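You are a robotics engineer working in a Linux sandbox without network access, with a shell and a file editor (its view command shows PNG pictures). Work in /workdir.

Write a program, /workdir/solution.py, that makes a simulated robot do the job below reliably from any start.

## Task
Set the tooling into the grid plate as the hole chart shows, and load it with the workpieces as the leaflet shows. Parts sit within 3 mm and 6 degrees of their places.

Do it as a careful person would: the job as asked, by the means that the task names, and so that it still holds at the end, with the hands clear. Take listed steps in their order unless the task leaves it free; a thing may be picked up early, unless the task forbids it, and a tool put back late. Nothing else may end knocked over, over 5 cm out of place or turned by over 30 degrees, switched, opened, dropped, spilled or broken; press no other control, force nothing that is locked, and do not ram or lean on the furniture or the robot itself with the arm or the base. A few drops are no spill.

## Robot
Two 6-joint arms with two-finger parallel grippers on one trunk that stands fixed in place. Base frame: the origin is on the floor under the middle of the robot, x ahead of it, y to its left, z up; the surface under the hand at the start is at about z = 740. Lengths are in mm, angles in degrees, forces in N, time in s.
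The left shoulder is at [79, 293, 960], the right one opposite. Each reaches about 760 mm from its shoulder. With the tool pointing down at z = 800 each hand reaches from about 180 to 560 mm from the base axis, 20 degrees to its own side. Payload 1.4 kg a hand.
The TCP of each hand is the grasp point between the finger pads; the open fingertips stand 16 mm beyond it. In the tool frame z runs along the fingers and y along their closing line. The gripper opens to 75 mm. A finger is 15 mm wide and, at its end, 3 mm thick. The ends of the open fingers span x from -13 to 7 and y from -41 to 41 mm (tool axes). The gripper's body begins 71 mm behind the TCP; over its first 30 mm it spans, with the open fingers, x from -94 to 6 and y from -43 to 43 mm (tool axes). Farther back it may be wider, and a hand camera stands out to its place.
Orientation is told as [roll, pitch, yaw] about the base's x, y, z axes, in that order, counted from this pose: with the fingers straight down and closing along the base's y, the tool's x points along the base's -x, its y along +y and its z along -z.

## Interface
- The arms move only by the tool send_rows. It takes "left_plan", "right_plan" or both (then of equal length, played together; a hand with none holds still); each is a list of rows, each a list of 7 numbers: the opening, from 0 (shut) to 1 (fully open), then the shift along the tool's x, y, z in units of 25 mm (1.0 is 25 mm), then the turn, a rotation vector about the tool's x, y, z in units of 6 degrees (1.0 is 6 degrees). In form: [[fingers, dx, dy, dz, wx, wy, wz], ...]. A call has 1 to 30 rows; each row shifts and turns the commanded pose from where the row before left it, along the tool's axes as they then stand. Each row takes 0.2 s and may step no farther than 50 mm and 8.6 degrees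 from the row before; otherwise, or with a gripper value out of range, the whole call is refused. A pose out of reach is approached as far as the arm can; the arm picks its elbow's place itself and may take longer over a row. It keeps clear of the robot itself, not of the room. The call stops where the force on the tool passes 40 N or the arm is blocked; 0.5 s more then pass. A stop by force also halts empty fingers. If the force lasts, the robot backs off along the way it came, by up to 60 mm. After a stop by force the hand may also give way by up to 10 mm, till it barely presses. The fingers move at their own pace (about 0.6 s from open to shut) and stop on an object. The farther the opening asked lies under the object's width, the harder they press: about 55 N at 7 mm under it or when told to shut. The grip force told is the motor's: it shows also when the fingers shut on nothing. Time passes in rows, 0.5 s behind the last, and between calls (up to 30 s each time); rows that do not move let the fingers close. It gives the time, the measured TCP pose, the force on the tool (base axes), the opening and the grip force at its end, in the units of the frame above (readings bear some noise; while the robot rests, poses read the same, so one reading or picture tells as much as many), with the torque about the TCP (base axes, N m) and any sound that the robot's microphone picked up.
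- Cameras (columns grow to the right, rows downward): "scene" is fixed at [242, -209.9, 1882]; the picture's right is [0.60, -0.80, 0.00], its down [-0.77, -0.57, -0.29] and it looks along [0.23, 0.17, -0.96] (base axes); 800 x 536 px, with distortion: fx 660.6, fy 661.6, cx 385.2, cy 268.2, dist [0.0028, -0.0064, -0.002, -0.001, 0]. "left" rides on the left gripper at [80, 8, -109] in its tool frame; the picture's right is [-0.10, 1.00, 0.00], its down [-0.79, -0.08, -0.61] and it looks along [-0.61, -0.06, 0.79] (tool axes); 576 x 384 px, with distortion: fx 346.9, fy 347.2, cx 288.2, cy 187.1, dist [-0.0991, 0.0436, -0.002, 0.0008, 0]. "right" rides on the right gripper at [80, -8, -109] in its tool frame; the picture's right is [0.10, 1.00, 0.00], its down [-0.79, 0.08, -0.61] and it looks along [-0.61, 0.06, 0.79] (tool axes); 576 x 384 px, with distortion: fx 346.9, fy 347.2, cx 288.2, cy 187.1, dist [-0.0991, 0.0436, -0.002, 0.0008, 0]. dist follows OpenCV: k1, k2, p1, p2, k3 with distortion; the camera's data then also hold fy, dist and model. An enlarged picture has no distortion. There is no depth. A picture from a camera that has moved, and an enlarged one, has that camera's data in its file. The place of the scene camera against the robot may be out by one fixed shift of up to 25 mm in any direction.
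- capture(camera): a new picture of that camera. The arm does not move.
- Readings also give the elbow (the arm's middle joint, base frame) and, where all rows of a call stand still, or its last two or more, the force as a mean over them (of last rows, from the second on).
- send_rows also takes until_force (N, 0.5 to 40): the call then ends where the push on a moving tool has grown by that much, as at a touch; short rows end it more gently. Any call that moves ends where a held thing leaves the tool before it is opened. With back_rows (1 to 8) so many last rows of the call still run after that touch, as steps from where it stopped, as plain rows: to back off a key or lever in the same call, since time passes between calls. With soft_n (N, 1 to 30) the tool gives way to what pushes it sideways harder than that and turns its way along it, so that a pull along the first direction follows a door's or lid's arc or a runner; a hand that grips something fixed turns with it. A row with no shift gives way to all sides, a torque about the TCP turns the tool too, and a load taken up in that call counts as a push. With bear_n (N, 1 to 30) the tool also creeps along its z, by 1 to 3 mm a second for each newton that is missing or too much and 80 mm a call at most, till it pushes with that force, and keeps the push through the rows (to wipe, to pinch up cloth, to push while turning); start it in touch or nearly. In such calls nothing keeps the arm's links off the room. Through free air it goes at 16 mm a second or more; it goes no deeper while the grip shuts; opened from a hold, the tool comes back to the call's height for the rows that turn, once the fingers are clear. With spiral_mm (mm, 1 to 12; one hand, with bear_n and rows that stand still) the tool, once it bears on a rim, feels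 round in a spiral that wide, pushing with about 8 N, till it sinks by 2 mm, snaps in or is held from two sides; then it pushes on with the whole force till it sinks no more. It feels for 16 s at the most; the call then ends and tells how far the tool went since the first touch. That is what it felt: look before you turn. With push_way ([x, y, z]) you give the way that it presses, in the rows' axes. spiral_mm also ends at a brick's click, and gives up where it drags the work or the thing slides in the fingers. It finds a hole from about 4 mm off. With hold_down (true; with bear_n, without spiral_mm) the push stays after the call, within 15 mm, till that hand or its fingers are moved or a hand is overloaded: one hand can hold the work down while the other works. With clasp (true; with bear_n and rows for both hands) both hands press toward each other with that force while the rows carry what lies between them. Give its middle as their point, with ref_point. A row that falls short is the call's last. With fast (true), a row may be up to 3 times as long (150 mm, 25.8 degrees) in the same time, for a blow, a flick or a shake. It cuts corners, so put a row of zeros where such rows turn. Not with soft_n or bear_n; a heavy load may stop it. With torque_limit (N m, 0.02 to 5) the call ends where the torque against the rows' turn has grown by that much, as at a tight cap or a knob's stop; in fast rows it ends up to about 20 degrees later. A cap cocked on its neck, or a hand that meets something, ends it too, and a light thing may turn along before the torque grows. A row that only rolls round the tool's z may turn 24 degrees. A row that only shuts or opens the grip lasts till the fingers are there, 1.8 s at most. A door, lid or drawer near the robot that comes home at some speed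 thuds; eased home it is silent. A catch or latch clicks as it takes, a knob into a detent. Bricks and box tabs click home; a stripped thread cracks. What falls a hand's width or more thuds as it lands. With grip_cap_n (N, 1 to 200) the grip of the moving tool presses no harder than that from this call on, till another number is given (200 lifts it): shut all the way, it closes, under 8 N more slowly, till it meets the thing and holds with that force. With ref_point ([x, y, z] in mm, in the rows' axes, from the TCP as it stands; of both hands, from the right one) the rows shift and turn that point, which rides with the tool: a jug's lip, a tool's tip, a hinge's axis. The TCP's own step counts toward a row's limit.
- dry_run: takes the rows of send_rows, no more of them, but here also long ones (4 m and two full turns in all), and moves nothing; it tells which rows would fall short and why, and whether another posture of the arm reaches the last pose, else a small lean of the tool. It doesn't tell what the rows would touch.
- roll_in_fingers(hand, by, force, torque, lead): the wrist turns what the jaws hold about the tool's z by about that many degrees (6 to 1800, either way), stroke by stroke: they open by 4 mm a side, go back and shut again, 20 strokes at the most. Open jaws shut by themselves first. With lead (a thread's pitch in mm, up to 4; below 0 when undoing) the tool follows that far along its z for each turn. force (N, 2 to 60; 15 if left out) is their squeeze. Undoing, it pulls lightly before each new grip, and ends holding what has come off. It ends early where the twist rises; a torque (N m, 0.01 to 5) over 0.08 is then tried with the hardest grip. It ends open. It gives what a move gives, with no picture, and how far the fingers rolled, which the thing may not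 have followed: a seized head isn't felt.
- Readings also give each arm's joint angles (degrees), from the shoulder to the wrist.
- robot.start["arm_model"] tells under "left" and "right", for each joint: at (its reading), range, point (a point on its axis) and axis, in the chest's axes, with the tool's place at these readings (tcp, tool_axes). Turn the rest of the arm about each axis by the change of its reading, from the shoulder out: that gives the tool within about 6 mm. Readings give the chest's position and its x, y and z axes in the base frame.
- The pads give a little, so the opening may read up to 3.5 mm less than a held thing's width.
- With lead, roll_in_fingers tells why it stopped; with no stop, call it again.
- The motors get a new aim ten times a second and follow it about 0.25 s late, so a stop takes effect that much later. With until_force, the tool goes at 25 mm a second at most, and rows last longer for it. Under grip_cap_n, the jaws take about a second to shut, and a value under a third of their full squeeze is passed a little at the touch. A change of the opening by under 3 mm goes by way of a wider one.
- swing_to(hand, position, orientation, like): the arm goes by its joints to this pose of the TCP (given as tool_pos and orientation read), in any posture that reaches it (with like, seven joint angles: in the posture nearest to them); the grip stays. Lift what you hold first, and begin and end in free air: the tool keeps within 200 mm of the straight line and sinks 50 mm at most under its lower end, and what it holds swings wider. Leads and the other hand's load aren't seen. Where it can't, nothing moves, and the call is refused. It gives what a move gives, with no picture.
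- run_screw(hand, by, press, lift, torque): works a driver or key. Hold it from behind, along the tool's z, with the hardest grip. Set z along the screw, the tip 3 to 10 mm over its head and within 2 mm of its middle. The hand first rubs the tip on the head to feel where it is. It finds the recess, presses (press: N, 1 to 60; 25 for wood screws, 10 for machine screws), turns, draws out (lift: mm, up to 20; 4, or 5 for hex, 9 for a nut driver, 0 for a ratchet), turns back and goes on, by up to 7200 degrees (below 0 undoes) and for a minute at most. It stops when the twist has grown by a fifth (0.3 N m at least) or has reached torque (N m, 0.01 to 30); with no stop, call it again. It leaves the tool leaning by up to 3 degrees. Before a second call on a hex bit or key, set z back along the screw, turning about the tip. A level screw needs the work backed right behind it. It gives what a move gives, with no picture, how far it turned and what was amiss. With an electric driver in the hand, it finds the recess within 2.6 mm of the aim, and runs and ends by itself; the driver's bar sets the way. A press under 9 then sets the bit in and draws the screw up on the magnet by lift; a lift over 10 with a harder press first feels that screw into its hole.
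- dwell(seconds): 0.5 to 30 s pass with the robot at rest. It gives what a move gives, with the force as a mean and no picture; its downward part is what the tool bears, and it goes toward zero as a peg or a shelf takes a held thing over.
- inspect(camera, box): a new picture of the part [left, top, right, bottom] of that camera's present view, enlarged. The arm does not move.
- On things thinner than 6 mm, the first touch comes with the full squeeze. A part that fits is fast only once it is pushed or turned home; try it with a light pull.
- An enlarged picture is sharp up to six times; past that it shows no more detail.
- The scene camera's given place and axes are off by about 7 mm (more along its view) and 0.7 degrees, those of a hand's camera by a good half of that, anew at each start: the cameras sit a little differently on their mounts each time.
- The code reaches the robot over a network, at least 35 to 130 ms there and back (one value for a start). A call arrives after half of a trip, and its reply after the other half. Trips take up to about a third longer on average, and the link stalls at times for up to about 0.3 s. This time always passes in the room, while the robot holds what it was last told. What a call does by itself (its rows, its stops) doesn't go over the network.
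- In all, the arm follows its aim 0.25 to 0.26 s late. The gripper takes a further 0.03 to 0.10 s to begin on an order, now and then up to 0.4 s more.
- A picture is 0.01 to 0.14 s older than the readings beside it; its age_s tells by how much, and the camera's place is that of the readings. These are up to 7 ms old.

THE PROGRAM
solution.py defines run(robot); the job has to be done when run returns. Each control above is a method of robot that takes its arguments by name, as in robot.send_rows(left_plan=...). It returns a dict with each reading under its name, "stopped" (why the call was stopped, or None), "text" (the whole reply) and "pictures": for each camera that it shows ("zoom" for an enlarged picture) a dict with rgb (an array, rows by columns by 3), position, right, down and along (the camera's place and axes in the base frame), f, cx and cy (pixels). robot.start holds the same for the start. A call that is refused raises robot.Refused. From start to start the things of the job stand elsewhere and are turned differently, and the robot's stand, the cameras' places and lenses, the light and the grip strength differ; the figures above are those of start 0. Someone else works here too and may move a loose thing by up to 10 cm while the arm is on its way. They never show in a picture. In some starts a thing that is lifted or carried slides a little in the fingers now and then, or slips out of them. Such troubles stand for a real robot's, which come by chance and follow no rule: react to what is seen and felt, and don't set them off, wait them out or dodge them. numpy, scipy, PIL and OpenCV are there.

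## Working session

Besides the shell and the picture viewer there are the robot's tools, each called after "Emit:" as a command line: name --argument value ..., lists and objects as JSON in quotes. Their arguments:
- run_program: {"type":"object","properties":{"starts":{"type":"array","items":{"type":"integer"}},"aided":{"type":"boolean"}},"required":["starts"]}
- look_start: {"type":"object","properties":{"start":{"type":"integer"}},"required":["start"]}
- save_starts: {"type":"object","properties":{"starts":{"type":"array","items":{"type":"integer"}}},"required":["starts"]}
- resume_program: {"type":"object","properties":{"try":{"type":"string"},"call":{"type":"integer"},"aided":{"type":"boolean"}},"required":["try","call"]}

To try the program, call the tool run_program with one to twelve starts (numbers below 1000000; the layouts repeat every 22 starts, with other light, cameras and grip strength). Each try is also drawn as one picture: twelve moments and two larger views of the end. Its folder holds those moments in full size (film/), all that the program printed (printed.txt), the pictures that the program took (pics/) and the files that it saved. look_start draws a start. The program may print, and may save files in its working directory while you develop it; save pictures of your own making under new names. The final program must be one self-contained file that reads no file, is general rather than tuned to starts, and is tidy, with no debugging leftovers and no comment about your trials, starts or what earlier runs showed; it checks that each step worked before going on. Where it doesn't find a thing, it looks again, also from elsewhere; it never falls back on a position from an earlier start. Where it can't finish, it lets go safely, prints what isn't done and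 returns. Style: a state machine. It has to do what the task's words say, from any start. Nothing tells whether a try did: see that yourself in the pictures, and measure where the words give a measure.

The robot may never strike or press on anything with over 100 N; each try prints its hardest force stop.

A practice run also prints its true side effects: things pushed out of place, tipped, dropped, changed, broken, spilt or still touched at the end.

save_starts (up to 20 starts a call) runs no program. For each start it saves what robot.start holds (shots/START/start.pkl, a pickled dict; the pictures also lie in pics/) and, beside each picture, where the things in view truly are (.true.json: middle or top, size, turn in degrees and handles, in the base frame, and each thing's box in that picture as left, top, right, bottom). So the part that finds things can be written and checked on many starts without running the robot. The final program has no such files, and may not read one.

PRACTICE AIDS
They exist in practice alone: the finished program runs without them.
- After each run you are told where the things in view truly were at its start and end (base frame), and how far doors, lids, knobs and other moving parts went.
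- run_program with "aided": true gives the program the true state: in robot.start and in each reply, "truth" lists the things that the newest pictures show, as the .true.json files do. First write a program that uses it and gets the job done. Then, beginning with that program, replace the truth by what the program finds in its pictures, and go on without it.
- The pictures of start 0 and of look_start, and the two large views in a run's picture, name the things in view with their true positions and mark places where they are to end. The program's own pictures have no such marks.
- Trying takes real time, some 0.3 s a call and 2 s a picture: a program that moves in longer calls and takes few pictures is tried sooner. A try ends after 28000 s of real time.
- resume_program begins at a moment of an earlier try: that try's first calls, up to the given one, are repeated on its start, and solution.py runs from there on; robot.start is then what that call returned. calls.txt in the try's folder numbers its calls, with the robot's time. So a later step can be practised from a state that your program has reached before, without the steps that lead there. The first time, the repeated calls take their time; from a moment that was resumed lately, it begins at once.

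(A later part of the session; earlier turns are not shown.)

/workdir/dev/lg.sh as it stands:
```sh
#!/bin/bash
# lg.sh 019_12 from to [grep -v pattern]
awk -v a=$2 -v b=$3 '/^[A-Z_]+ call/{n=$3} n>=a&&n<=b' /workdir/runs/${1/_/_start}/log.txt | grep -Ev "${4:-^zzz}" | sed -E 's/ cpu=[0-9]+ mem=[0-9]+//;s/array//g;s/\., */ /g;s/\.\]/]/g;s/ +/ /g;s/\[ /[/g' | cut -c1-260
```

```bash
cd /workdir && cat src/g_plan.py; cat dev/tr.py; grep -n "mandrel" runs/024_start119/log.txt | head -20 | cut -c1-200
```

```text
from f_space import *  # dev
# ------------------------------------------------------------ grasps and plans

# Where on the pads (tool frame) a part may be pinched, and in what steps (degrees) the hand is turned about that.
PINCHES = {(-1, 0, 9): 6, (-2.5, 0, 12.5): 6, (3, 0, 12.5): 3}
EDGE_PINCHES = PINCHES | {(1, 0, 14.7): 6, (5.6, 0, 14.8): 6, (-3.3, 0, 14.8): 6}
ROUND = rz(np.arange(0, 360, 15))
HALF_TURNS = rz(np.array([0, 180]))
UPRIGHT, LYING = np.eye(3), ry(90)
HOVER, GAPE = 32.0, 11.0
# How far ahead of the arms' axes a hand camera has to stay to pass the robot's platform.
CAMERA_LIMIT = 145


def both_ways_up(symmetries):
    return np.concatenate([symmetries, rx(180) @ symmetries])


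def bite(points):
    """How far inside the outline of the pads some points of the tool frame lie."""
    x, z = points[..., 0], points[..., 2]
    return np.minimum.reduce([16 - z, 6.8 - x, 0.74 * (x + 5) + 0.67 * (16 - z)])


def centred_pinches(grasps, surface):
    """Of some grasps on a surface those that hold, moved midway between their contacts, with widths and costs."""
    local = apply(inverse(grasps), surface).astype(np.float32)
    depth, outmost, contacts, taper = bite(local), [], [], 0
    for side in (1, -1):
        wide, exact, narrow = (np.where(depth > margin, side * local[..., 1], -99) for margin in (-2, 0, 5))
        touch = np.exp((exact - exact.max(1, keepdims=True)) / 0.5)[..., None]
        contacts.append((touch * local).sum(1) / touch.sum(1))
        outmost.append(wide.max(1))
        taper = taper + wide.max(1) - narrow.max(1)
    span, widths = contacts[0] - contacts[1], outmost[0] + outmost[1]
    lever = norm(np.cross(inverse(grasps)[:, :3, 3] - contacts[0], unit(span)))
    costs = (angle_between(span, EY) / 12) ** 2 + (taper / 1.1) ** 2 + lever / 12 + 30 / np.maximum(widths, 1)
    holding = (costs < 30) & (widths < FULL_OPENING - 7)
    centred = grasps @ pose(p=np.outer(outmost[0] - outmost[1], EY) / 2)
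    return centred[holding], widths[holding], costs[holding]


class Kind:
    """A kind of part: its shape, its symmetries, how it can rest and how it can be held.

    Holds are (place, closing axis, width, cost); they and the ends of the pins are given
    in the coordinates that the shape was given in.  A part is set down in one of its rests
    and may also be found in one of its leans.
    """

    def __init__(self, name, shape, symmetries, holds, rests, leans, pins=(), pinches=PINCHES):
        self.name, self.shape, self.symmetries, self.round = name, shape, symmetries, len(symmetries) > 4
        self.rests, self.leans, self.pins = rests, [*rests, *leans], np.reshape(pins, (-1, 3)) - shape.middle
        grasps = []
        for (place, axis, width, cost), pinch in itertools.product(holds, pinches):
            tools = (pose(turn_onto(EY, axis) @ ry(np.arange(0, 360, pinches[pinch])), place - shape.middle)
                     @ pose(p=-np.array(pinch)))
            balls = hand_at(tools, width + 10)
            free = (shape.distances(balls[..., :3]).min(-1) > balls[..., 3]).all(-1)
            grasps += [(tool, width, cost + (7 - bite(np.array(pinch))) ** 2 / 13) for tool in tools[free]]
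        self.grasps, self.widths, self.costs = map(np.array, zip(*grasps))

    def held_as(self, in_hand, width):
        """This kind with no other grasp than the given one."""
        kind = copy.copy(self)
        kind.grasps, kind.widths, kind.costs = inverse(in_hand)[None], np.array([width]), np.zeros(1)
        return kind

    def pinched_by(self, grasps):
        """This kind with those of some arbitrary grasps that hold it by friction."""
        surface = np.vstack([self.shape.edges[:, :3], self.shape.skin[:, :3]])
        surface = np.random.default_rng(0).permutation(surface)[:900]
        kind = copy.copy(self)
        kind.symmetries, kind.round = np.eye(3)[None], False
        kind.grasps, kind.widths, kind.costs = map(np.concatenate, zip(
            *(centred_pinches(some, surface) for some in np.array_split(grasps, 20))))
        return kind

    def squared(self, T):
        """The same pose with a round part spun about its axis until its y is level."""
        axis = T[:3, 2]
        if not self.round or abs(axis[2]) > 0.995:
            return T
        y = unit(np.cross(EZ, axis))
        return pose(np.column_stack([np.cross(y, axis), y, axis]), T[:3, 3])

    def nearest_twin(self, T, like):
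        """Of the poses that look the same as T, the one turned least from like."""
        twins = T[:3, :3] @ self.symmetries
        R = twins[np.argmax(np.sum(twins * like[:3, :3], (1, 2)))]
        return pose(turn_onto(like[:3, 2], R[:, 2]) @ like[:3, :3] if self.round else R, T[:3, 3])


KINDS = {kind.name: kind for kind in [
    Kind("vee block", VEE, HALF_TURNS,
         [((0, 0, 20.5), EY, 20, 0), ((0, 0, 25), EX, 66, 1.5), ((0, 0, 31), EX, 66, 2)]
         + [((side * x, 0, z), EY, 20, cost) for side in (-1, 1) for x, z, cost in ((20, 25, 0.4), (26, 30, 2))],
         [UPRIGHT, rx(90)], rx([45, 180]), [(-25, 0, 0), (25, 0, 0)]),
    Kind("stud", STUD, ROUND,
         [((0, 0, z), EY, 13, cost) for z, cost in ((18.5, 0), (22, 0.2), (25, 1.5), (13, 2))]
         + [((0, 0, 16.5), EZ, 33, 3)],
         [UPRIGHT, LYING], ry([45]), [(0, 0, 0)]),
    Kind("mandrel", MANDREL, ROUND, [((0, 0, 17), EY, 30, 0), ((0, 0, 29.5), EY, 20, 0.5), ((0, 0, 32), EY, 20, 2)],
         [UPRIGHT, ry(40)], ry([80, 115, 180]), [(0, 0, 0)]),
    Kind("knob nest", NEST, HALF_TURNS, [((0, y, 19), EX, 38, abs(y) / 40) for y in (0, -22, 22, -44, 44)],
         [UPRIGHT, LYING, ry(32)], ry([180]), [(0, -37.5, 0), (0, 37.5, 0)]),
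    Kind("shaft", SHAFT, both_ways_up(ROUND),
         [((0, 0, 0), EY, 24, 0), ((0, 0, 15), EY, 24, 0.5), ((0, 0, 34), EY, 16, 2), ((0, 0, 50), EY, 16, 3)],
         [LYING], ry([80])),
    Kind("nameplate", NAMEPLATE, both_ways_up(HALF_TURNS),
         [((0, y, 1.5), ry(slant) @ EX, 40, y / 30 + abs(slant) / 5) for y in (0, 14, 36)
          for slant in (0, -6, 6, -12, 12)], [UPRIGHT], [rx(12), ry(25)], pinches=EDGE_PINCHES),
    *[Kind(f"{colour} ring", shape, both_ways_up(ROUND), [((0, 0, 7), EY, 36, 0), ((0, 0, 11), EY, 36, 0.2)],
           [UPRIGHT], ry([30, 60, 90])) for colour, shape in RINGS.items()],
    *[Kind(f"{colour} knob", shape, ROUND,
           [((0, 0, 10), EY, 24, 0), ((0, 0, 15.5), EY, 24, 0.2), ((0, 0, 10), EZ, 20, 0.5)],
           [UPRIGHT, LYING], ry([40, 140, 180])) for colour, shape in KNOBS.items()]]}


def upward(tool):
    """The steepest way up that keeps to the plane of the fingers."""
    closing = tool[..., :3, 1]
    return unit(EZ - closing * closing[..., 2:])


class Station:
    """A pose of a part, with the cost for each arm of holding it there in each grasp.

    The costs are first reckoned from reach alone; check adds the surroundings, which the
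    hand may brush by leeway.  A seat is a station that guides its part.
    """

    def __init__(self, kind, T, arms, cost=0.0, seat=False, leeway=0.0):
        self.kind, self.T, self.arms, self.cost = kind, kind.squared(T), arms, cost
        self.seat, self.leeway, self.checked = seat, leeway, False
        twins = self.T @ pose(kind.symmetries)
        vertical = np.einsum("si,gij->sgj", twins[:, 2, :3], kind.grasps[:, :3, :3])
        twin, grasp = np.nonzero((vertical[..., 2] < -0.35) & (abs(vertical[..., 1]) < 0.88))
        tools = twins[twin] @ kind.grasps[grasp]
        keep = apply(tools, HAND_BALLS[-1, :3])[:, 2] > HAND_BALLS[-1, 3]
        tools, grasp = tools[keep], grasp[keep]
        options = np.array([self.reach_cost(arm, tools) + kind.costs[grasp] for arm in arms])
        keep = np.isfinite(options).any(0)
        self.tools, self.grasp, self.options = tools[keep], grasp[keep], options[:, keep]
        self.openings = np.minimum(kind.widths[self.grasp] + GAPE, FULL_OPENING)
        self.sum_up()

    def reach_cost(self, arm, tools):
        q, above = (arm.model.angles(shifted(tools, lift * EZ)) for lift in (0, HOVER))
        room = np.minimum(joint_room(q), joint_room(above) + 2)
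        room[apply(forward(above), HAND_BALLS[-1, :3])[:, 0] < CAMERA_LIMIT] = 0
        cost = (np.maximum(-15 - q[:, 2], 0) / 20) ** 2 + (np.maximum(-46 - q[:, 2], 0) / 4) ** 2
        cost += np.maximum(8 - room, 0) / 8 + norm(q[:, 4:] / [90, 200]) ** 2
        return np.where(room > 2, cost + 8 * tools[:, 2, 1] ** 2 + 1 + tools[:, 2, 2], np.inf)

    def sum_up(self):
        self.costs = np.full((len(self.arms), len(self.kind.grasps)), np.inf)
        for costs, options in zip(self.costs, self.options):
            np.minimum.at(costs, self.grasp, options)

    def check(self, bodies):
        for arm, options in zip(self.arms, self.options):
            possible = np.flatnonzero(np.isfinite(options))
            for chosen in np.split(possible, range(0, len(possible), 2000))[1:]:
                tools, opening = shifted(self.tools[chosen], 2 * self.seat * EZ), self.openings[chosen, None, None]
                shut = hand_at(tools, self.kind.widths[self.grasp[chosen], None, None], FINGERTIPS)
                way_in = hand_at(shifted(tools, np.multiply.outer([0, 8, 18], upward(tools))), opening, FINGERTIPS)
                around = gaps_to([(self.kind.shape, self.T)], way_in, 6, table=False).min((0, 2))
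                room = np.minimum.reduce([clearance(arm, arm.model.angles(tools), opening, bodies, 4), around - 1.5,
                                          gaps_to(bodies, np.array([shut, *way_in[1:]]), 4).min((0, 2))])
                free = (room > -self.leeway) & (around > min(2, 6 - self.leeway))
                options[chosen] += np.where(free, (4 - room) ** 2 / 8, np.inf)
        self.checked = True
        self.sum_up()

    def shun(self, tool):
        """Make the tool poses dearer that are turned like the given one."""
        self.options += 2 * np.exp((np.sum(self.tools[:, :3, :3] * tool[:3, :3], (1, 2)) - 3) / 0.2)

    def choice(self, arm, grasp):
        """The best tool pose for a grasp, and how far the fingers open around it."""
        best = np.argmin(np.where(self.grasp == grasp, self.options[self.arms.index(arm)], np.inf))
        return self.tools[best], self.openings[best]


def cheapest_legs(stations, bodies, direct, most=4):
    """The cheapest way to carry a part from the first station to the last, and its cost.

    Each leg is (arm, grasp, from station, to station); a single leg needs direct.
    """
    while True:
        costs = np.array([station.costs.ravel() for station in stations])
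        stay = np.array([station.cost for station in stations])
        reached, ways = np.where(np.arange(len(stations)) == 0, 0, np.inf), [[]] * len(stations)
        for leg in range(most):
            picking = reached[:, None] + costs
            total = picking.min(0) + costs + stay[:, None]
            reached[0] = total[[0] if direct or leg else [0, -1]] = np.inf
            holds = total.argmin(1)
            better = total.min(1) < reached
            ways = [ways[source] + [(hold, source, k)] if better[k] else ways[k]
                    for k, (hold, source) in enumerate(zip(holds, picking.argmin(0)[holds]))]
            reached = np.minimum(reached, total.min(1))
        unchecked = {k for _, *ends in ways[-1] for k in ends if not stations[k].checked}
        for k in unchecked:
            stations[k].check(bodies)
        if not unchecked:
            count = len(stations[0].kind.grasps)
            return reached[-1], [(stations[0].arms[hold // count], hold % count, stations[a], stations[b])
                                 for hold, a, b in ways[-1]]
"""tr.py 020_83 name from to : truth track"""
import sys;sys.path.insert(0,'/workdir/dev')
import base
L=base.load('runs/'+sys.argv[1].replace('_','_start'));last={};t=0
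for e in L:
    t=e[3].get('time_s',t)
    if int(sys.argv[3])<=e[0]<=int(sys.argv[4]):
        for x in e[3].get('truth') or []:
            if sys.argv[2] in x['name']:
                s=(x.get('centre'),x.get('yaw'),x.get('tilt'))
                if s not in last.setdefault("l",[]): print(e[0],'t=%.0f'%t,x['name'],*s)
                last["l"].append(s)
7:  found mandrel [ 95. 467.  18.] 0.83
9:  found mandrel [-113.  -81.   18.] 0.81
271:EXAMINE call 398 t=631 cpu=104 mem=459 mandrel at J6
272:  measure mandrel 0.83/0.51 [-111.8   -80.81   16.97] [ 0.94  0.64 -1.29] tilt 0 2
273:PLAN call 404 t=646 cpu=105 mem=459 mandrel at J6
275:PICK call 404 t=646 cpu=106 mem=459 mandrel at J6
282:CARRY call 412 t=661 cpu=106 mem=459 mandrel at J6
285:PUT call 415 t=665 cpu=106 mem=459 mandrel at J6
295:  INSERT mandrel 0 rise -2.0 [ 11.  57. -20. -73.   3.   3.] True
297:VERIFY call 425 t=682 cpu=106 mem=459 mandrel at J6
298:  shown mandrel at J6 0.73 [-0.3  -0.53  0.54  0.08  0.09  0.04]
299:CHOOSE call 426 t=682 cpu=106 mem=459 mandrel at J6
300:EXAMINE call 426 t=682 cpu=106 mem=459 mandrel at F5
301:  measure mandrel 0.82/0.56 [ 96.85 467.26  17.78] [ 2.33  0.71 -0.45] tilt 0 2
302:PLAN call 431 t=696 cpu=107 mem=459 mandrel at F5
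304:PICK call 431 t=696 cpu=107 mem=459 mandrel at F5
308:EXAMINE call 435 t=703 cpu=107 mem=459 mandrel at F5
309:  measure mandrel 0.09/0.08 [105.06 457.74  13.3 ] [ 8.21 -9.52 -3.7 ] tilt 7 2
310:SEARCH call 439 t=710 cpu=109 mem=459 mandrel at F5
311:  found mandrel [193. 449.  16.] 0.82
```

```bash
cd /workdir && cat src/b_shapes.py
```

```text
from a_core import *  # dev
# ----------------------------------------------------------------------- shapes


def circle(radius, z, at=(0, 0), count=24):
    return rz(np.arange(count) * 360 / count) @ [radius, 0, z] + [*at, 0]


def turned(*profile, at=(0, 0)):
    """Corners of a round piece whose profile is given as (radius, z) pairs."""
    count = 28 if max(radius for radius, _ in profile) > 5 else 16
    return np.vstack([circle(radius / np.cos(np.pi / count), z, at, count) for radius, z in profile])


def slab(length, width, bottom, top, rounding=0.0, at=(0, 0)):
    """Corners of a block whose upright edges may be rounded."""
    signs = np.array(list(itertools.product((-1, 1), repeat=2)))
    middles = signs * (np.array([length, width]) / 2 - rounding) + at
    return np.vstack([circle(rounding, z, middle, 12) for middle in middles for z in (bottom, top)])


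class Shape:
    """A rigid thing made of convex pieces, with points along its edges and on its skin.

    Pieces are (colour, corners) pairs; rims are the (radius, z, place) of holes.  The
    origin moves to the middle of the bounding box.
    """

    def __init__(self, pieces, rims=(), spacing=2.0):
        corners = np.vstack([points for _, points in pieces])
        self.half = np.ptp(corners, axis=0) / 2
        self.middle = corners.min(0) + self.half
        self.corners, self.radius = corners - self.middle, norm(corners - self.middle).max()
        self.colour = pieces[0][0]
        self.pieces = [np.unique((points - self.middle).round(9), axis=0) for _, points in pieces]
        hulls = [ConvexHull(points) for points in self.pieces]
        solids = [hull.equations[np.unique(hull.equations.round(3), axis=0, return_index=True)[1]]
                  for hull in hulls]
        self.planes = np.vstack(solids).astype(np.float32)
        self.firsts = np.cumsum([0] + [len(solid) for solid in solids[:-1]])
        edges, skin = [], []
        for index, hull in enumerate(hulls):
            coloured = pieces[index][0] == self.colour
            for rows, kept in ((self.edges_of(hull, spacing), edges), (self.skin_of(hull, spacing), skin)):
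                outside = (np.delete(self.distances(rows[:, :3]), index, 1) > 0.01).all(1)
                kept.append(np.column_stack([rows[outside], np.full(outside.sum(), coloured)]))
        for radius, z, at in rims:
            spokes = circle(1, 0, count=max(16, int(6 * radius / spacing)))
            face = np.sign(z - self.middle[2]) * EZ + 0 * spokes
            edges.append(np.column_stack([spokes * radius + [*at, z] - self.middle, np.cross(face, spokes),
                                          face, face, np.zeros(len(spokes))]))
        self.edges, self.skin = np.vstack(edges), np.vstack(skin)
        bend = angle_between(self.edges[:, 6:9], self.edges[:, 9:12])
        self.sharp = (bend > 35) | (bend < 0.1)

    @staticmethod
    def edges_of(hull, spacing):
        """Rows of point, direction and the normals of the two faces that meet there."""
        rows = []
        for face, neighbours in enumerate(hull.neighbors):
            for corner, other in enumerate(neighbours):
                normals = hull.equations[[face, other], :3]
                if other > face and normals[0] @ normals[1] < 0.9999:
                    a, b = hull.points[np.delete(hull.simplices[face], corner)]
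                    count = max(1, round(norm(b - a) / spacing))
                    rows += [[*a + (b - a) * (k + 0.5) / count, *unit(b - a), *normals.ravel()]
                             for k in range(count)]
        return np.array(rows)

    @staticmethod
    def skin_of(hull, spacing):
        """Rows of point and normal, strewn evenly over the faces."""
        triangles = hull.points[hull.simplices]
        area = np.cumsum(norm(np.cross(triangles[:, 1] - triangles[:, 0], triangles[:, 2] - triangles[:, 0])))
        faces = np.searchsorted(area, np.arange(0.1, area[-1], 6 * spacing ** 2))
        shares = np.random.default_rng(0).dirichlet(np.ones(3), len(faces))
        return np.column_stack([(shares[:, None] @ triangles[faces])[:, 0], hull.equations[faces, :3]])

    def heights(self, points):
        return points.astype(np.float32) @ self.planes[:, :3].T + self.planes[:, 3]

    def distances(self, points):
        """Distance of each point from each piece; negative inside."""
        return np.maximum.reduceat(self.heights(points), self.firsts, -1)

    def crossings(self, points, eye):
        """For rays from the eye through points: whether the shape is before, and whether behind, them."""
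        at_point = self.heights(points) + 0.08
        slope = self.heights(eye) + 0.08 - at_point
        share = -at_point / np.where(abs(slope) < 1e-6, 1e-6, slope)
        enter = np.maximum.reduceat(np.where(slope < 0, share, -9), self.firsts, -1)
        leave = np.minimum.reduceat(np.where(slope < 0, 1, share), self.firsts, -1)
        return ((enter < leave) & (leave > 0)).any(-1), (enter < leave).any(-1)

    def outline(self, eye, most=150, wanted=True):
        """Edge points seen from eye, their outward directions across the line of sight,
        and which of them part the shape's own colour from the background."""
        sight = eye - self.edges[:, :3]
        first, second = (np.einsum("ij,ij->i", self.edges[:, k:k + 3], sight) > 0 for k in (6, 9))
        chosen = np.flatnonzero(wanted & ((first != second) | (self.sharp & first)))
        chosen = chosen[np.linspace(0, len(chosen) - 1, min(most, len(chosen))).astype(int)]
        edges = self.edges[chosen]
        outward = unit(np.cross(edges[:, 3:6], sight[chosen]))
        outward *= np.where(np.sum(outward * (edges[:, 6:9] + edges[:, 9:12]), 1) < 0, -1, 1)[:, None]
        hidden, backed = self.crossings(edges[:, :3], eye)
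        return edges[~hidden, :3], outward[~hidden], (~backed & (edges[:, 12] > 0))[~hidden]


PIN, PITCH, PLATE_TOP = 10.0, 25.0, 22.0
HOLES = np.array([[(row - 3) * PITCH, (4 - column) * PITCH, PLATE_TOP]
                  for row in range(7) for column in range(9)])


def pin(x=0.0, y=0.0):
    return "steel", turned((2.8, 0), (4, 1.5), (4, PIN), at=(x, y))


def vee_half(side):
    return "black", np.array([[side * x, y, z] for y in (-10, 10)
                              for x, z in ((0, PIN), (33, PIN), (33, 36), (14, 36), (0, 22))], float)


VEE = Shape([vee_half(-1), vee_half(1), pin(-25), pin(25)], spacing=3)
STUD = Shape([("steel", turned((6.5, PIN), (6.5, 25.5), (6, 26))), pin(),
              ("steel", turned((2, 26), (2, 30), (0.8, 33)))], spacing=1.5)
MANDREL = Shape([("steel", turned((15, PIN), (15, 21.4), (14.4, 22))), pin(),
                 ("steel", turned((10, 22), (10, 32.1), (8.2, 34)))])
NEST = Shape([("black", slab(38, 110, PIN, 24, 3)), pin(y=-37.5), pin(y=37.5)],
             [(12.5, 24, (0, y)) for y in (-35, 0, 35)], spacing=4)
SHAFT = Shape([("steel", turned((12, -25), (12, 25))), ("steel", turned((8, -60), (8, 60)))], spacing=3)
NAMEPLATE = Shape([("red", slab(40, 90, 0, 3, 3))],
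                  [(2.8, z, (x, y)) for x in (-12.5, 12.5) for y in (-37.5, 37.5) for z in (0, 3)], spacing=3)
RINGS = {colour: Shape([(colour, turned((18, 0), (18, 14)))], [(10.4, z, (0, 0)) for z in (0, 14)])
         for colour in ("brass", "black")}
KNOBS = {colour: Shape([(colour, turned((11.8, 0), (11.8, 7.5))),
                        (colour, turned((12, 8.8), (12, 17.9), (10.2, 20)))])
         for colour in ("green", "blue", "orange")}
PLATE = Shape([("plate", slab(195, 245, 4, PLATE_TOP, 5))], [(4.3, PLATE_TOP, at) for at in HOLES[:, :2]], spacing=20)
TOOL_TRAY = Shape([("white", slab(200, 230, 0, 17, 6))], spacing=10)
WORK_TRAY = Shape([("white", slab(200, 230, 0, 12, 6))]
                  + [("black", slab(34, 5, 12, 20, at=(0, y))) for y in (-68, -18)], spacing=10)
CARD = Shape([("white", slab(4, 428, 0, 305) @ ry(25).T)], spacing=12)
PLATFORM = Shape([("black", slab(280, 860, 85, 160))], spacing=60)


def finger_section(z, back, inner, outer):
    return [[x, y, z] for x in (back, 6.8) for y in (inner, outer)]


def finger(side):
    sections = np.array([finger_section(16, -5, 0, 2.8), finger_section(-11, -29.5, 0.3, 7.5),
                         finger_section(-30, -48, 1, 15), finger_section(-54, -94, 1.5, 25)], float)
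    return Shape([("black", sections[k:k + 2].reshape(-1, 3) * [1, side, 1]) for k in range(3)], spacing=3)


FINGERS = {side: finger(side) for side in (-1, 1)}


def fingers_at(tool, opening):
    return [(shape, tool @ pose(p=shape.middle + side * opening / 2 * EY)) for side, shape in FINGERS.items()]
```

```bash
cd /workdir && python dev/tr.py 024_119 mandrel 0 530 | cut -c1-200 | head -30; cat dev/p5.py; cat dev/v.py | head -70
```

```text
0 t=0 ring mandrel [675.0, 384.0, 757.0] -48.0 0
0 t=0 ring mandrel [468.0, -161.0, 757.0] -87.0 0
411 t=659 ring mandrel [468.0, -161.0, 757.0] -87.0 1
412 t=661 ring mandrel [471.0, -160.0, 792.0] -87.0 1
414 t=664 ring mandrel [632.0, -178.0, 830.0] -71.0 1
417 t=668 ring mandrel [631.0, -180.0, 785.0] -71.0 12
419 t=670 ring mandrel [631.0, -180.0, 779.0] -70.0 12
420 t=672 ring mandrel [627.0, -181.0, 776.0] -71.0 13
421 t=675 ring mandrel [630.0, -180.0, 772.0] -70.0 1
422 t=677 ring mandrel [630.0, -180.0, 769.0] -70.0 1
423 t=678 ring mandrel [630.0, -180.0, 769.0] -70.0 0
432 t=699 ring mandrel [770.0, 365.0, 757.0] -153.0 180
471 t=751 ring mandrel [770.0, 364.0, 758.0] -153.0 175
472 t=753 ring mandrel [770.0, 363.0, 791.0] -153.0 175
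474 t=761 ring mandrel [504.0, 45.0, 810.0] -127.0 166
475 t=764 ring mandrel [377.0, 32.0, 806.0] -122.0 175
476 t=764 ring mandrel [377.0, 32.0, 805.0] -122.0 175
478 t=768 ring mandrel [377.0, 31.0, 774.0] -123.0 175
479 t=770 ring mandrel [377.0, 31.0, 758.0] -123.0 175
482 t=773 ring mandrel [376.0, 30.0, 757.0] -123.0 180
494 t=810 ring mandrel [376.0, 31.0, 757.0] -123.0 180
495 t=813 ring mandrel [375.0, 30.0, 792.0] -123.0 180
497 t=817 ring mandrel [375.0, 26.0, 819.0] -102.0 179
500 t=821 ring mandrel [374.0, 31.0, 773.0] -101.0 180
501 t=823 ring mandrel [374.0, 31.0, 759.0] -101.0 180
504 t=826 ring mandrel [374.0, 31.0, 757.0] -101.0 180
516 t=861 ring mandrel [375.0, 31.0, 757.0] -101.0 180
517 t=863 ring mandrel [376.0, 29.0, 793.0] -101.0 179
519 t=866 ring mandrel [276.0, 17.0, 808.0] -138.0 178
520 t=867 ring mandrel [276.0, 16.0, 808.0] -138.0 178
"""p5.py run:call ... : plans at a logged PLAN moment, draws best makeshift pinch"""
import sys;sys.path.insert(0,'/workdir/dev')
from v import *
np.set_printoptions(precision=1,suppress=True,linewidth=200)
def at(a):
    r,n=a.split(':');run='runs/'+r.replace('_','_start')
    w=[e[2] for e in base.load(run) if e[1]=='note' and e[2].get('tag')=='world' and e[0]==int(n)][-1]
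    c=cell_at(run,w);return c,c.parts[w['part']]
if __name__=='__main__':
  ims=[]
  for a in sys.argv[1:]:
    c,p=at(a);print(a,p.kind.name,p.T[:3,3])
    for f in(source,lambda c,p:source(c,p,3.5),makeshift_source):
        t=time.time();S=f(c,p)
        if not np.isfinite(S.costs).any(): print('  none');continue
        i,g=np.unravel_index(S.costs.argmin(),S.costs.shape);T,op=S.choice(c.arms[i],g);q=c.arms[i].model.angles(T)
        print('  %.1f hold %.1f reach %.1f'%(S.costs.min(),S.kind.costs[g],S.reach_cost(c.arms[i],T[None])[0]),c.arms[i].side,q.round(),'phi %.0f w %.0f'%(np.degrees(np.arcsin(T[2,1])),op-GAPE),'%.1fs'%(time.time()-t))
    for u,w in((T[:3,1],T[:3,2]),(T[:3,0],T[:3,2]),(T[:3,1],T[:3,0]),(unit(T[:3,2]*[1,1,0]),-EZ)):
        im=np.full((200,260,3),255,np.uint8);o=apply(T,9*EZ)
        for B,col in(([p.body],(0,0,255)),(fingers_at(T,op),(255,0,0)),(list(c.fixtures.values())[:2]*int(w[2]==-1),(0,150,0))):
            for P in pieces_of(*B): cv2.polylines(im,[cv2.convexHull((np.column_stack([(P-o)@u,(P-o)@w])*2.6+[150,110]).astype(np.int32))],True,col,1,cv2.LINE_AA)
        ims.append(im)
  mont(ims,4)
"""v.py run tag kindsubstr [from] [count] : montage of the views behind notes"""
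import sys;sys.path.insert(0,'/workdir/dev')
from ld import *
from l_run import *
import glob,time
REC.say=lambda *a:None
def events(run):
    L=base.load(run);V=[];last=None;world=None
    for e in L:
        if e[1]=='inspect': last=e
        if e[1]=='note':
            n=e[2]
            if 'view' in n: V.append((last,n))
            elif n.get('tag')=='world': world=n
            elif n.get('tag') in('measured','held','shown','sight'): yield e[0],n,V[len(V)-n.get('views',1):],world
def mk(run,x):
    last,n=x;v=View(base.pic(run,last),last[2]['camera'],n['view']);v.note=n;v.n=last[0];v.truth=last[3].get('truth')
    if n.get('tool') is not None: v.own_hand=fingers_at(n['tool'],n['op']+.6)
    return v
def crop(v,shape,T,size=300,pad=1.25,draw=True):
    c=v.project(T[:3,3]);r=shape.radius*pad*v.f/v.depth(T[:3,3]);s=size/2/r
    w=copy.copy(v);w.rgb=cv2.warpAffine(v.rgb,np.array([[s,0,size/2-s*c[0]],[0,s,size/2-s*c[1]]]),(size,size),flags=cv2.INTER_CUBIC);w.f=v.f*s;w.middle=(v.middle-c)*s+size/2
    return overlay(w,[(shape,T)] if draw else [])
def cell_at(run,w,c=None):
    c=c or bare_cell(run)
    for a in c.arms: a.model.__dict__.update(w['m'][a.side]);a.aim,a.grip,a.load,a.q,a.slack=w['arms'][a.side];a.reading=forward(a.q)
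    S=dict(zip(w['fx'],(PLATE,TOOL_TRAY,WORK_TRAY,CARD,CARD)));c.fixtures={n:(S[n],T) for n,T in w['fx'].items()}
    c.parts=[Part(KINDS[k],T,.7) for k,T,f in w['parts']];c.greys,c.tints,c.mat=w['greys'],w['tints'],w['mat'];return c
def bare_cell(run):
    class Rb: start=dict(pickle.load(open(run+'/log.pkl','rb'))[3]);Refused=KeyError
    return Cell(Rb)
if __name__=='__main__':
    ims=[];lab=[];draw='-n' not in sys.argv
    for a in sys.argv[1:]:
        if a=='-n': continue
        r,tag,k,*rest=a.split(':');frm,cnt=[int(x) for x in rest]+[0,99][len(rest):];run='runs/'+r.replace('_','_start')
        for n,note,V,_ in events(run):
            if n>=frm and note['tag'].startswith(tag) and k in note['k']+'$' and cnt>0:
                cnt-=1
                for x in V[:3]: v=mk(run,x);ims.append(crop(v,KINDS[note['k']].shape,note['T'],draw=draw));lab.append('%s %d'%(note['tag'][0],v.n))
    mont(ims[:24],6 if len(ims)>12 else 4,(240,240) if len(ims)>12 else None,labels=lab)
```

```bash
cd /workdir && dev/lg.sh 024_118 152 290 "glide|settle" | cut -c1-200 | head -100; python dev/tr.py 024_118 stud 0 900 | awk '{print}' | grep -E "\[(6[5-9]|7)[0-9]+\.0, -?[0-9]\.0|\[(6[5-9]|7)[0-9]+\.0, -?[0-3][0-9]\.0" | head
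```

```text
CHOOSE call 152 t=179 
EXAMINE call 152 t=179 stud at A3
 measure stud 0.74/0.31 [125.76 131.07 18.02] [0.24 -0.28 3.23] tilt 0 2
PLAN call 156 t=208 stud at A3
CHOOSE call 156 t=208 stud at A3
EXAMINE call 156 t=208 knob nest at F2-J2
 measure knob nest 0.84/0.36 [-22.74 227.4 17.94] [0.53 0.39 0.61] tilt 0 2
PLAN call 160 t=213 knob nest at F2-J2
 plan 10.3 [('left', ([-305 125 12]), ([-13 61 -27 -43 -18 101]), ([-64 57 -17 -29 7 -28])), ('right', ([-50 -62 24]), ([58 41 8 -50 2 29]), ([7 55 -21 -35 1 -100]))] [inf 10.29]
PICK call 160 t=213 knob nest at F2-J2
 sight 0.86 [1.42 0.33 0.4 ] 1 q3 -29
 align -0.18
 opening 37.4 of 38
CARRY call 168 t=232 knob nest at F2-J2
RECOVER call 168 t=232 knob nest at F2-J2
SEARCH call 173 t=237 knob nest at F2-J2
 found knob nest [-24. 226. 17] 0.80
CHOOSE call 205 t=277 knob nest at F2-J2
EXAMINE call 205 t=277 stud at A3
 measure stud 0.75/0.48 [125.06 131.24 17.16] [-0.7 0.17 0.66] tilt 0 2
PLAN call 209 t=284 stud at A3
CHOOSE call 209 t=284 stud at A3
EXAMINE call 209 t=284 knob nest at F2-J2
 measure knob nest 0.84/0.35 [-22.42 226.01 18.3 ] [1.9 -0.24 1.01] tilt 0 2
PLAN call 213 t=290 knob nest at F2-J2
 plan 10.1 [('left', ([-305 125 12]), ([-15 62 -30 -40 -12 103]), ([-63 52 -8 -38 5 -29])), ('right', ([-50 -62 24]), ([58 41 8 -50 2 29]), ([7 55 -21 -35 1 -100]))] [inf 10.09]
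PICK call 213 t=290 knob nest at F2-J2
 sight 0.86 [2.08 -0.34 0.79] 1 q3 -33
 align -0.68
 opening 37.4 of 38
CARRY call 221 t=308 knob nest at F2-J2
 hold 0.82 (first 0.82) [-0.57 0.03 1.09 0.02 -0.23 -0.08] opening 37.4
 target [-305. 125. 12] False 0.1
PUT call 224 t=314 knob nest at F2-J2
 hold 0.83 (first 0.83) [-0.01 -0.02 0.02 -0.29 0.02 -0.15] opening 37.4
EXAMINE call 231 t=325 knob nest at F2-J2
 measure knob nest 0.79/0.40 [-304.33 123.99 9.81] [0.67 -1.01 -2.19] tilt 1 2
CHOOSE call 235 t=331 knob nest at F2-J2
EXAMINE call 235 t=331 stud at A3
 measure stud 0.76/0.48 [123.94 131.46 16.95] [-1.13 0.22 0.44] tilt 0 2
PLAN call 239 t=339 stud at A3
 plan 14.1 [('left', ([-75 0 28]), ([-27 76 -47 -89 6 2]), ([-45 53 -2 -111 -0 -2])), ('right', ([-25 100 28]), ([21 39 12 -82 -2 -9]), ([28 56 -21 -66 2 -2]))] [inf 14.08]
PICK call 239 t=339 stud at A3
 sight 0.75 [-4.87 -0.78 -1.81] 1 q3 -48
 align 1.75
 sight 0.75 [-4.71 -0.05 -1.29] 1 q3 -48
 align 0.99
 sight 0.76 [-6.32 1.41 -0.7 ] 1 q3 -52
 sight 0.75 [-7.33 1.98 -0.34] 1 q3 -55
 sight 0.71 [-8.36 2.57 -0. ] 1 q3 -56
 opening 0.0 of 13
EXAMINE call 256 t=376 stud at A3
 measure stud 0.20/0.19 [97.23 131.48 10.36] [-26.71 0.02 -6.15] tilt 26 2
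SEARCH call 260 t=381 stud at A3
CHOOSE call 289 t=418 stud at A3
EXAMINE call 289 t=418 shaft at A6-D6
 measure shaft 0.74/0.73 [126.57 -59.78 11.94] [-1.68 -0.31 1.71] tilt 90 2
0 t=0 support stud [704.0, 1.0, 756.0] 107.0 0
253 t=372 support stud [672.0, 1.0, 747.0] -122.0 90
```

```bash
cd /workdir && dev/lg.sh 024_118 239 256 | cut -c1-200; python dev/tr.py 024_118 stud 239 256 | head -12; grep -E "^ *(24[0-9]|25[0-5]) " runs/024_start118/calls.txt | cut -c1-100; python dev/v.py 024_118:sight:stud:239:5 024_118:measured:stud:256:1
```

```text
PLAN call 239 t=339 stud at A3
 plan 14.1 [('left', ([-75 0 28]), ([-27 76 -47 -89 6 2]), ([-45 53 -2 -111 -0 -2])), ('right', ([-25 100 28]), ([21 39 12 -82 -2 -9]), ([28 56 -21 -66 2 -2]))] [inf 14.08]
PICK call 239 t=339 stud at A3
 settle [0.79 -1.69 2.84] load 0.0 +0.1
 sight 0.75 [-4.87 -0.78 -1.81] 1 q3 -48
 align 1.75
 sight 0.75 [-4.71 -0.05 -1.29] 1 q3 -48
 align 0.99
 glide [4.54 -0.99 7.18] [-0.54 -1.06 -0.09] [1.3 -0.9 1. ]
 sight 0.76 [-6.32 1.41 -0.7 ] 1 q3 -52
 glide [0.97 -0.29 1.27] [-0.02 -0.14 -0.06] [0.8 -0.3 1.9]
 sight 0.75 [-7.33 1.98 -0.34] 1 q3 -55
 glide [1.56 -0.06 1.1 ] [-0.03 -0.18 0.01] [2.4 -1.7 0.4]
 sight 0.71 [-8.36 2.57 -0. ] 1 q3 -56
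 opening 0.0 of 13
 glide [-2.04 0.07 -6.59] [0.29 0.57 -0. ] [2.6 -0.8 -1.7]
EXAMINE call 256 t=376 stud at A3
 measure stud 0.20/0.19 [97.23 131.48 10.36] [-26.71 0.02 -6.15] tilt 26 2
239 t=339 support stud [721.0, 321.0, 756.0] -120.0 0
239 t=339 support stud [704.0, 1.0, 756.0] 107.0 0
239 t=339 support stud [715.0, -81.0, 756.0] 153.0 0
239 t=339 support stud [320.0, 147.0, 756.0] 145.0 0
253 t=372 support stud [672.0, 1.0, 747.0] -122.0 90
240 357.4 s send_rows
241 358.2 s swing_to
242 360.9 s send_rows
243 361.0 s inspect
244 362.0 s send_rows
245 362.0 s inspect
246 366.3 s send_rows
247 366.4 s inspect
248 368.2 s send_rows
249 368.2 s inspect
250 370.4 s send_rows
251 370.5 s inspect
252 371.5 s send_rows
253 372.4 s send_rows
254 373.4 s send_rows
255 374.4 s send_rows
```

View /tmp/m.png

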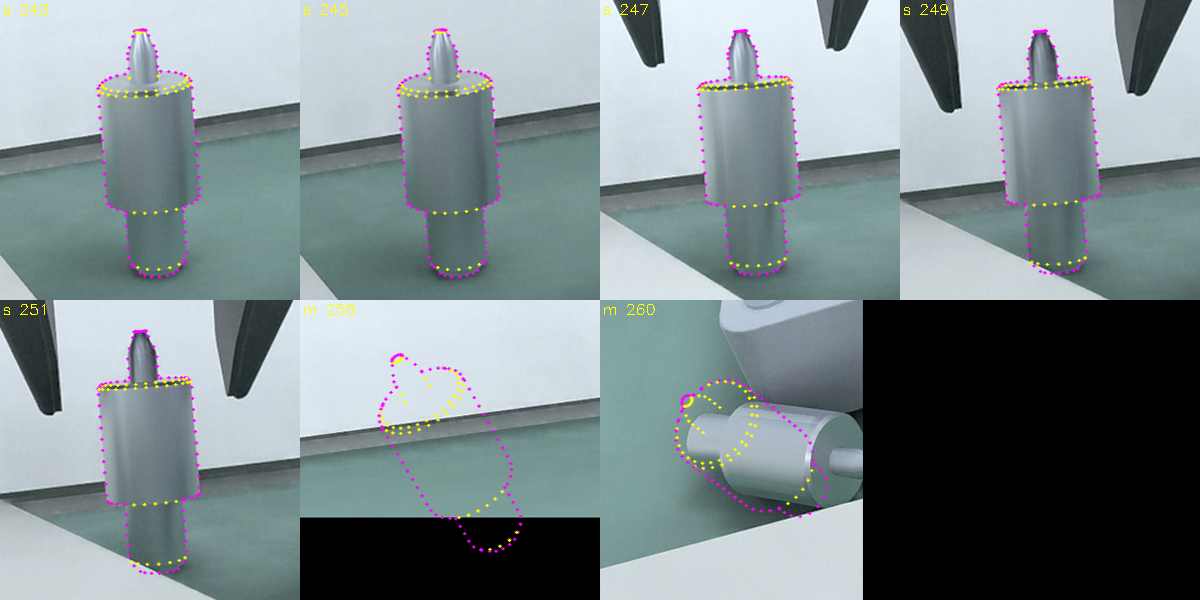

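```bash
cd /workdir && dev/lg.sh 024_118 600 905 "settle" | cut -c1-170 | grep -vE "^(CHOOSE|PLAN)" | head -110
```

```text
SURVEY call 612 t=940 stud at D2
SURVEY call 716 t=1034 stud at D2
 found stud [94. 131. 4] 0.61
EXAMINE call 817 t=1127 stud at D2
 measure stud 0.73/0.44 [92.23 132.06 7.39] [-1.45 0.93 3.14] tilt 90 2
 plan 22.0 [('left', 'anyhow 0 0 0', ([-26 70 -34 -90 -5 -7]), None)] [inf inf 22.02 23.16]
PICK call 821 t=1139 stud at D2
 sight 0.64 [0.38 2.44 -0.78] 1 q3 -34
 align -0.16
 glide [1.64 2.41 17.67] [-0.21 -0.33 0.12] [-10.7 5.5 7.2]
 glide [2.86 2.39 17.14] [-0.37 -0.65 0.13] [-11. 6.3 7.4]
 glide [3.91 2.51 17.27] [-0.48 -0.94 0.16] [-2.2 3. 5.6]
 glide [4.46 3.08 16.24] [-0.41 -1.09 0.3 ] [-10.9 7.5 7.8]
 opening 0.0 of 13
 glide [-2.07 0.47 -7.27] [0.37 0.68 0.06] [2.3 -1.6 -2.2]
EXAMINE call 834 t=1164 stud at D2
 measure stud 0.72/0.48 [92.07 131.12 8.65] [-0.16 -0.94 2.1 ] tilt 90 2
 plan 25.1 [('left', 'anyhow 0 0 0', ([-26 75 -47 -76 -5 -8]), None)] [inf inf 25.07 26.13]
PICK call 838 t=1169 stud at D2
 sight 0.69 [-4.46 2.25 -4.1 ] 7 q3 -48
 align 1.58
 sight 0.71 [-3.33 0.41 -1.71] 1 q3 -48
 align 1.52
 sight 0.67 [-3.02 0.17 -0.79] 1 q3 -48
 align -0.32
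 glide [3.82 0.07 19.82] [-0.56 -1.07 0.01] [-3.9 1.9 4.8]
 sight 0.69 [-3.3 2.02 1.28] 1 q3 -50
 glide [5.13 1.72 21.05] [-0.65 -1.29 0.08] [-9. 4.6 6.7]
 sight 0.71 [-3.63 3.25 1.92] 1 q3 -51
 glide [6.71 2.83 22.8 ] [-0.76 -1.6 0.14] [-7.3 4.9 5.9]
 sight 0.65 [-4.15 3.68 1.83] 1 q3 -52
 glide [6.47 2.93 22.41] [-0.83 -1.59 0.24] [-6.6 4.2 6.5]
 sight 0.63 [-4.43 4.28 2. ] 1 q3 -53
 glide [7.34 3.42 22.46] [-0.76 -1.62 0.2 ] [-7.2 4.3 5.5]
 sight 0.66 [-5.25 4.94 1.84] 1 q3 -55
 glide [9.7 3.76 24.02] [-1.18 -2.33 0.44] [-9.8 6. 6.7]
 sight 0.65 [-5.41 5.02 2.54] 1 q3 -55
 glide [0.38 0.44 -0.64] [-0.04 -0.13 0.03] [5.9 -2.9 -1.2]
EXAMINE call 861 t=1203 stud at D2
 measure stud 0.48/0.39 [90.49 133.59 7.86] [-1.59 2.47 1.31] tilt 90 2
 plan 23.4 [('left', 'anyhow 0 0 0', ([-25 70 -34 -89 -6 -8]), None)] [inf inf 23.43 25.81]
PICK call 865 t=1208 stud at D2
 sight 0.70 [-3.19 0.63 -1.07] 1 q3 -35
 align -1.58
 sight 0.70 [-1.4 2.29 -0.68] 1 q3 -34
 align -1.41
 glide [2.39 1.6 17.36] [-0.25 -0.33 0.29] [-10.2 6.5 6.7]
 glide [3. 1.75 16.28] [-0.21 -0.58 0.16] [-12. 6.9 6.4]
 glide [4.52 1.74 16.67] [-0.39 -0.95 0.16] [0.3 0.1 6.5]
 glide [5.51 1.74 15.88] [-0.6 -1.41 0.16] [-0.4 2.8 6.8]
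 opening 0.0 of 13
 glide [0.36 1.16 -2.21] [-0. -0.03 0.08] [7.9 -3.4 -2.4]
EXAMINE call 880 t=1236 stud at D2
 measure stud 0.73/0.48 [91.69 131.61 8.77] [1.2 -1.97 2.19] tilt 90 2
 plan 28.4 [('left', 'anyhow 0 0 0', ([-22 76 -46 -79 -18 0]), None)] [inf inf 28.42 29.28]
PICK call 884 t=1241 stud at D2
 sight 0.62 [-3.16 2.42 -1.63] 1 q3 -48
 align 1.39
 glide [3.31 4.74 8.61] [-0.34 -0.41 0.47] [-10.6 5.7 4.9]
 sight 0.79 [-3.76 1.54 0.68] 1 q3 -51
 glide [2.8 2.67 9.47] [-0.51 -0.76 -0.04] [-8.9 4.3 4.6]
 sight 0.75 [-3.09 2.65 1.53] 1 q3 -50
 glide [3.85 3.91 11.75] [-0.59 -0.83 0.01] [-1.6 2.5 3.8]
 sight 0.74 [-3.94 2.91 0.58] 1 q3 -51
 glide [6.09 4.26 11.04] [-0.7 -1.1 0.3] [2.3 1.8 3.2]
 sight 0.70 [-4.33 3.37 0.47] 1 q3 -52
 glide [4.81 4.62 9.76] [-0.68 -1.12 0.32] [0.4 0.6 2.2]
 sight 0.68 [-4.28 3.77 0.63] 1 q3 -51
 glide [5.19 5.07 10.75] [-0.67 -1.24 0.27] [0.4 1.7 3.7]
 sight 0.76 [-4.48 3.86 0.79] 1 q3 -52
 opening 0.0 of 13
 glide [-3.35 -3.19 -6.9 ] [0.36 0.64 -0.33] [1. -0.8 -1. ]
EXAMINE call 905 t=1275 stud at D2
EXAMINE call 905 t=1275 mandrel at J6
 measure mandrel 0.78/0.56 [-171.99 -52.09 16.75] [0.54 -0.45 -0.22] tilt 0 2
```

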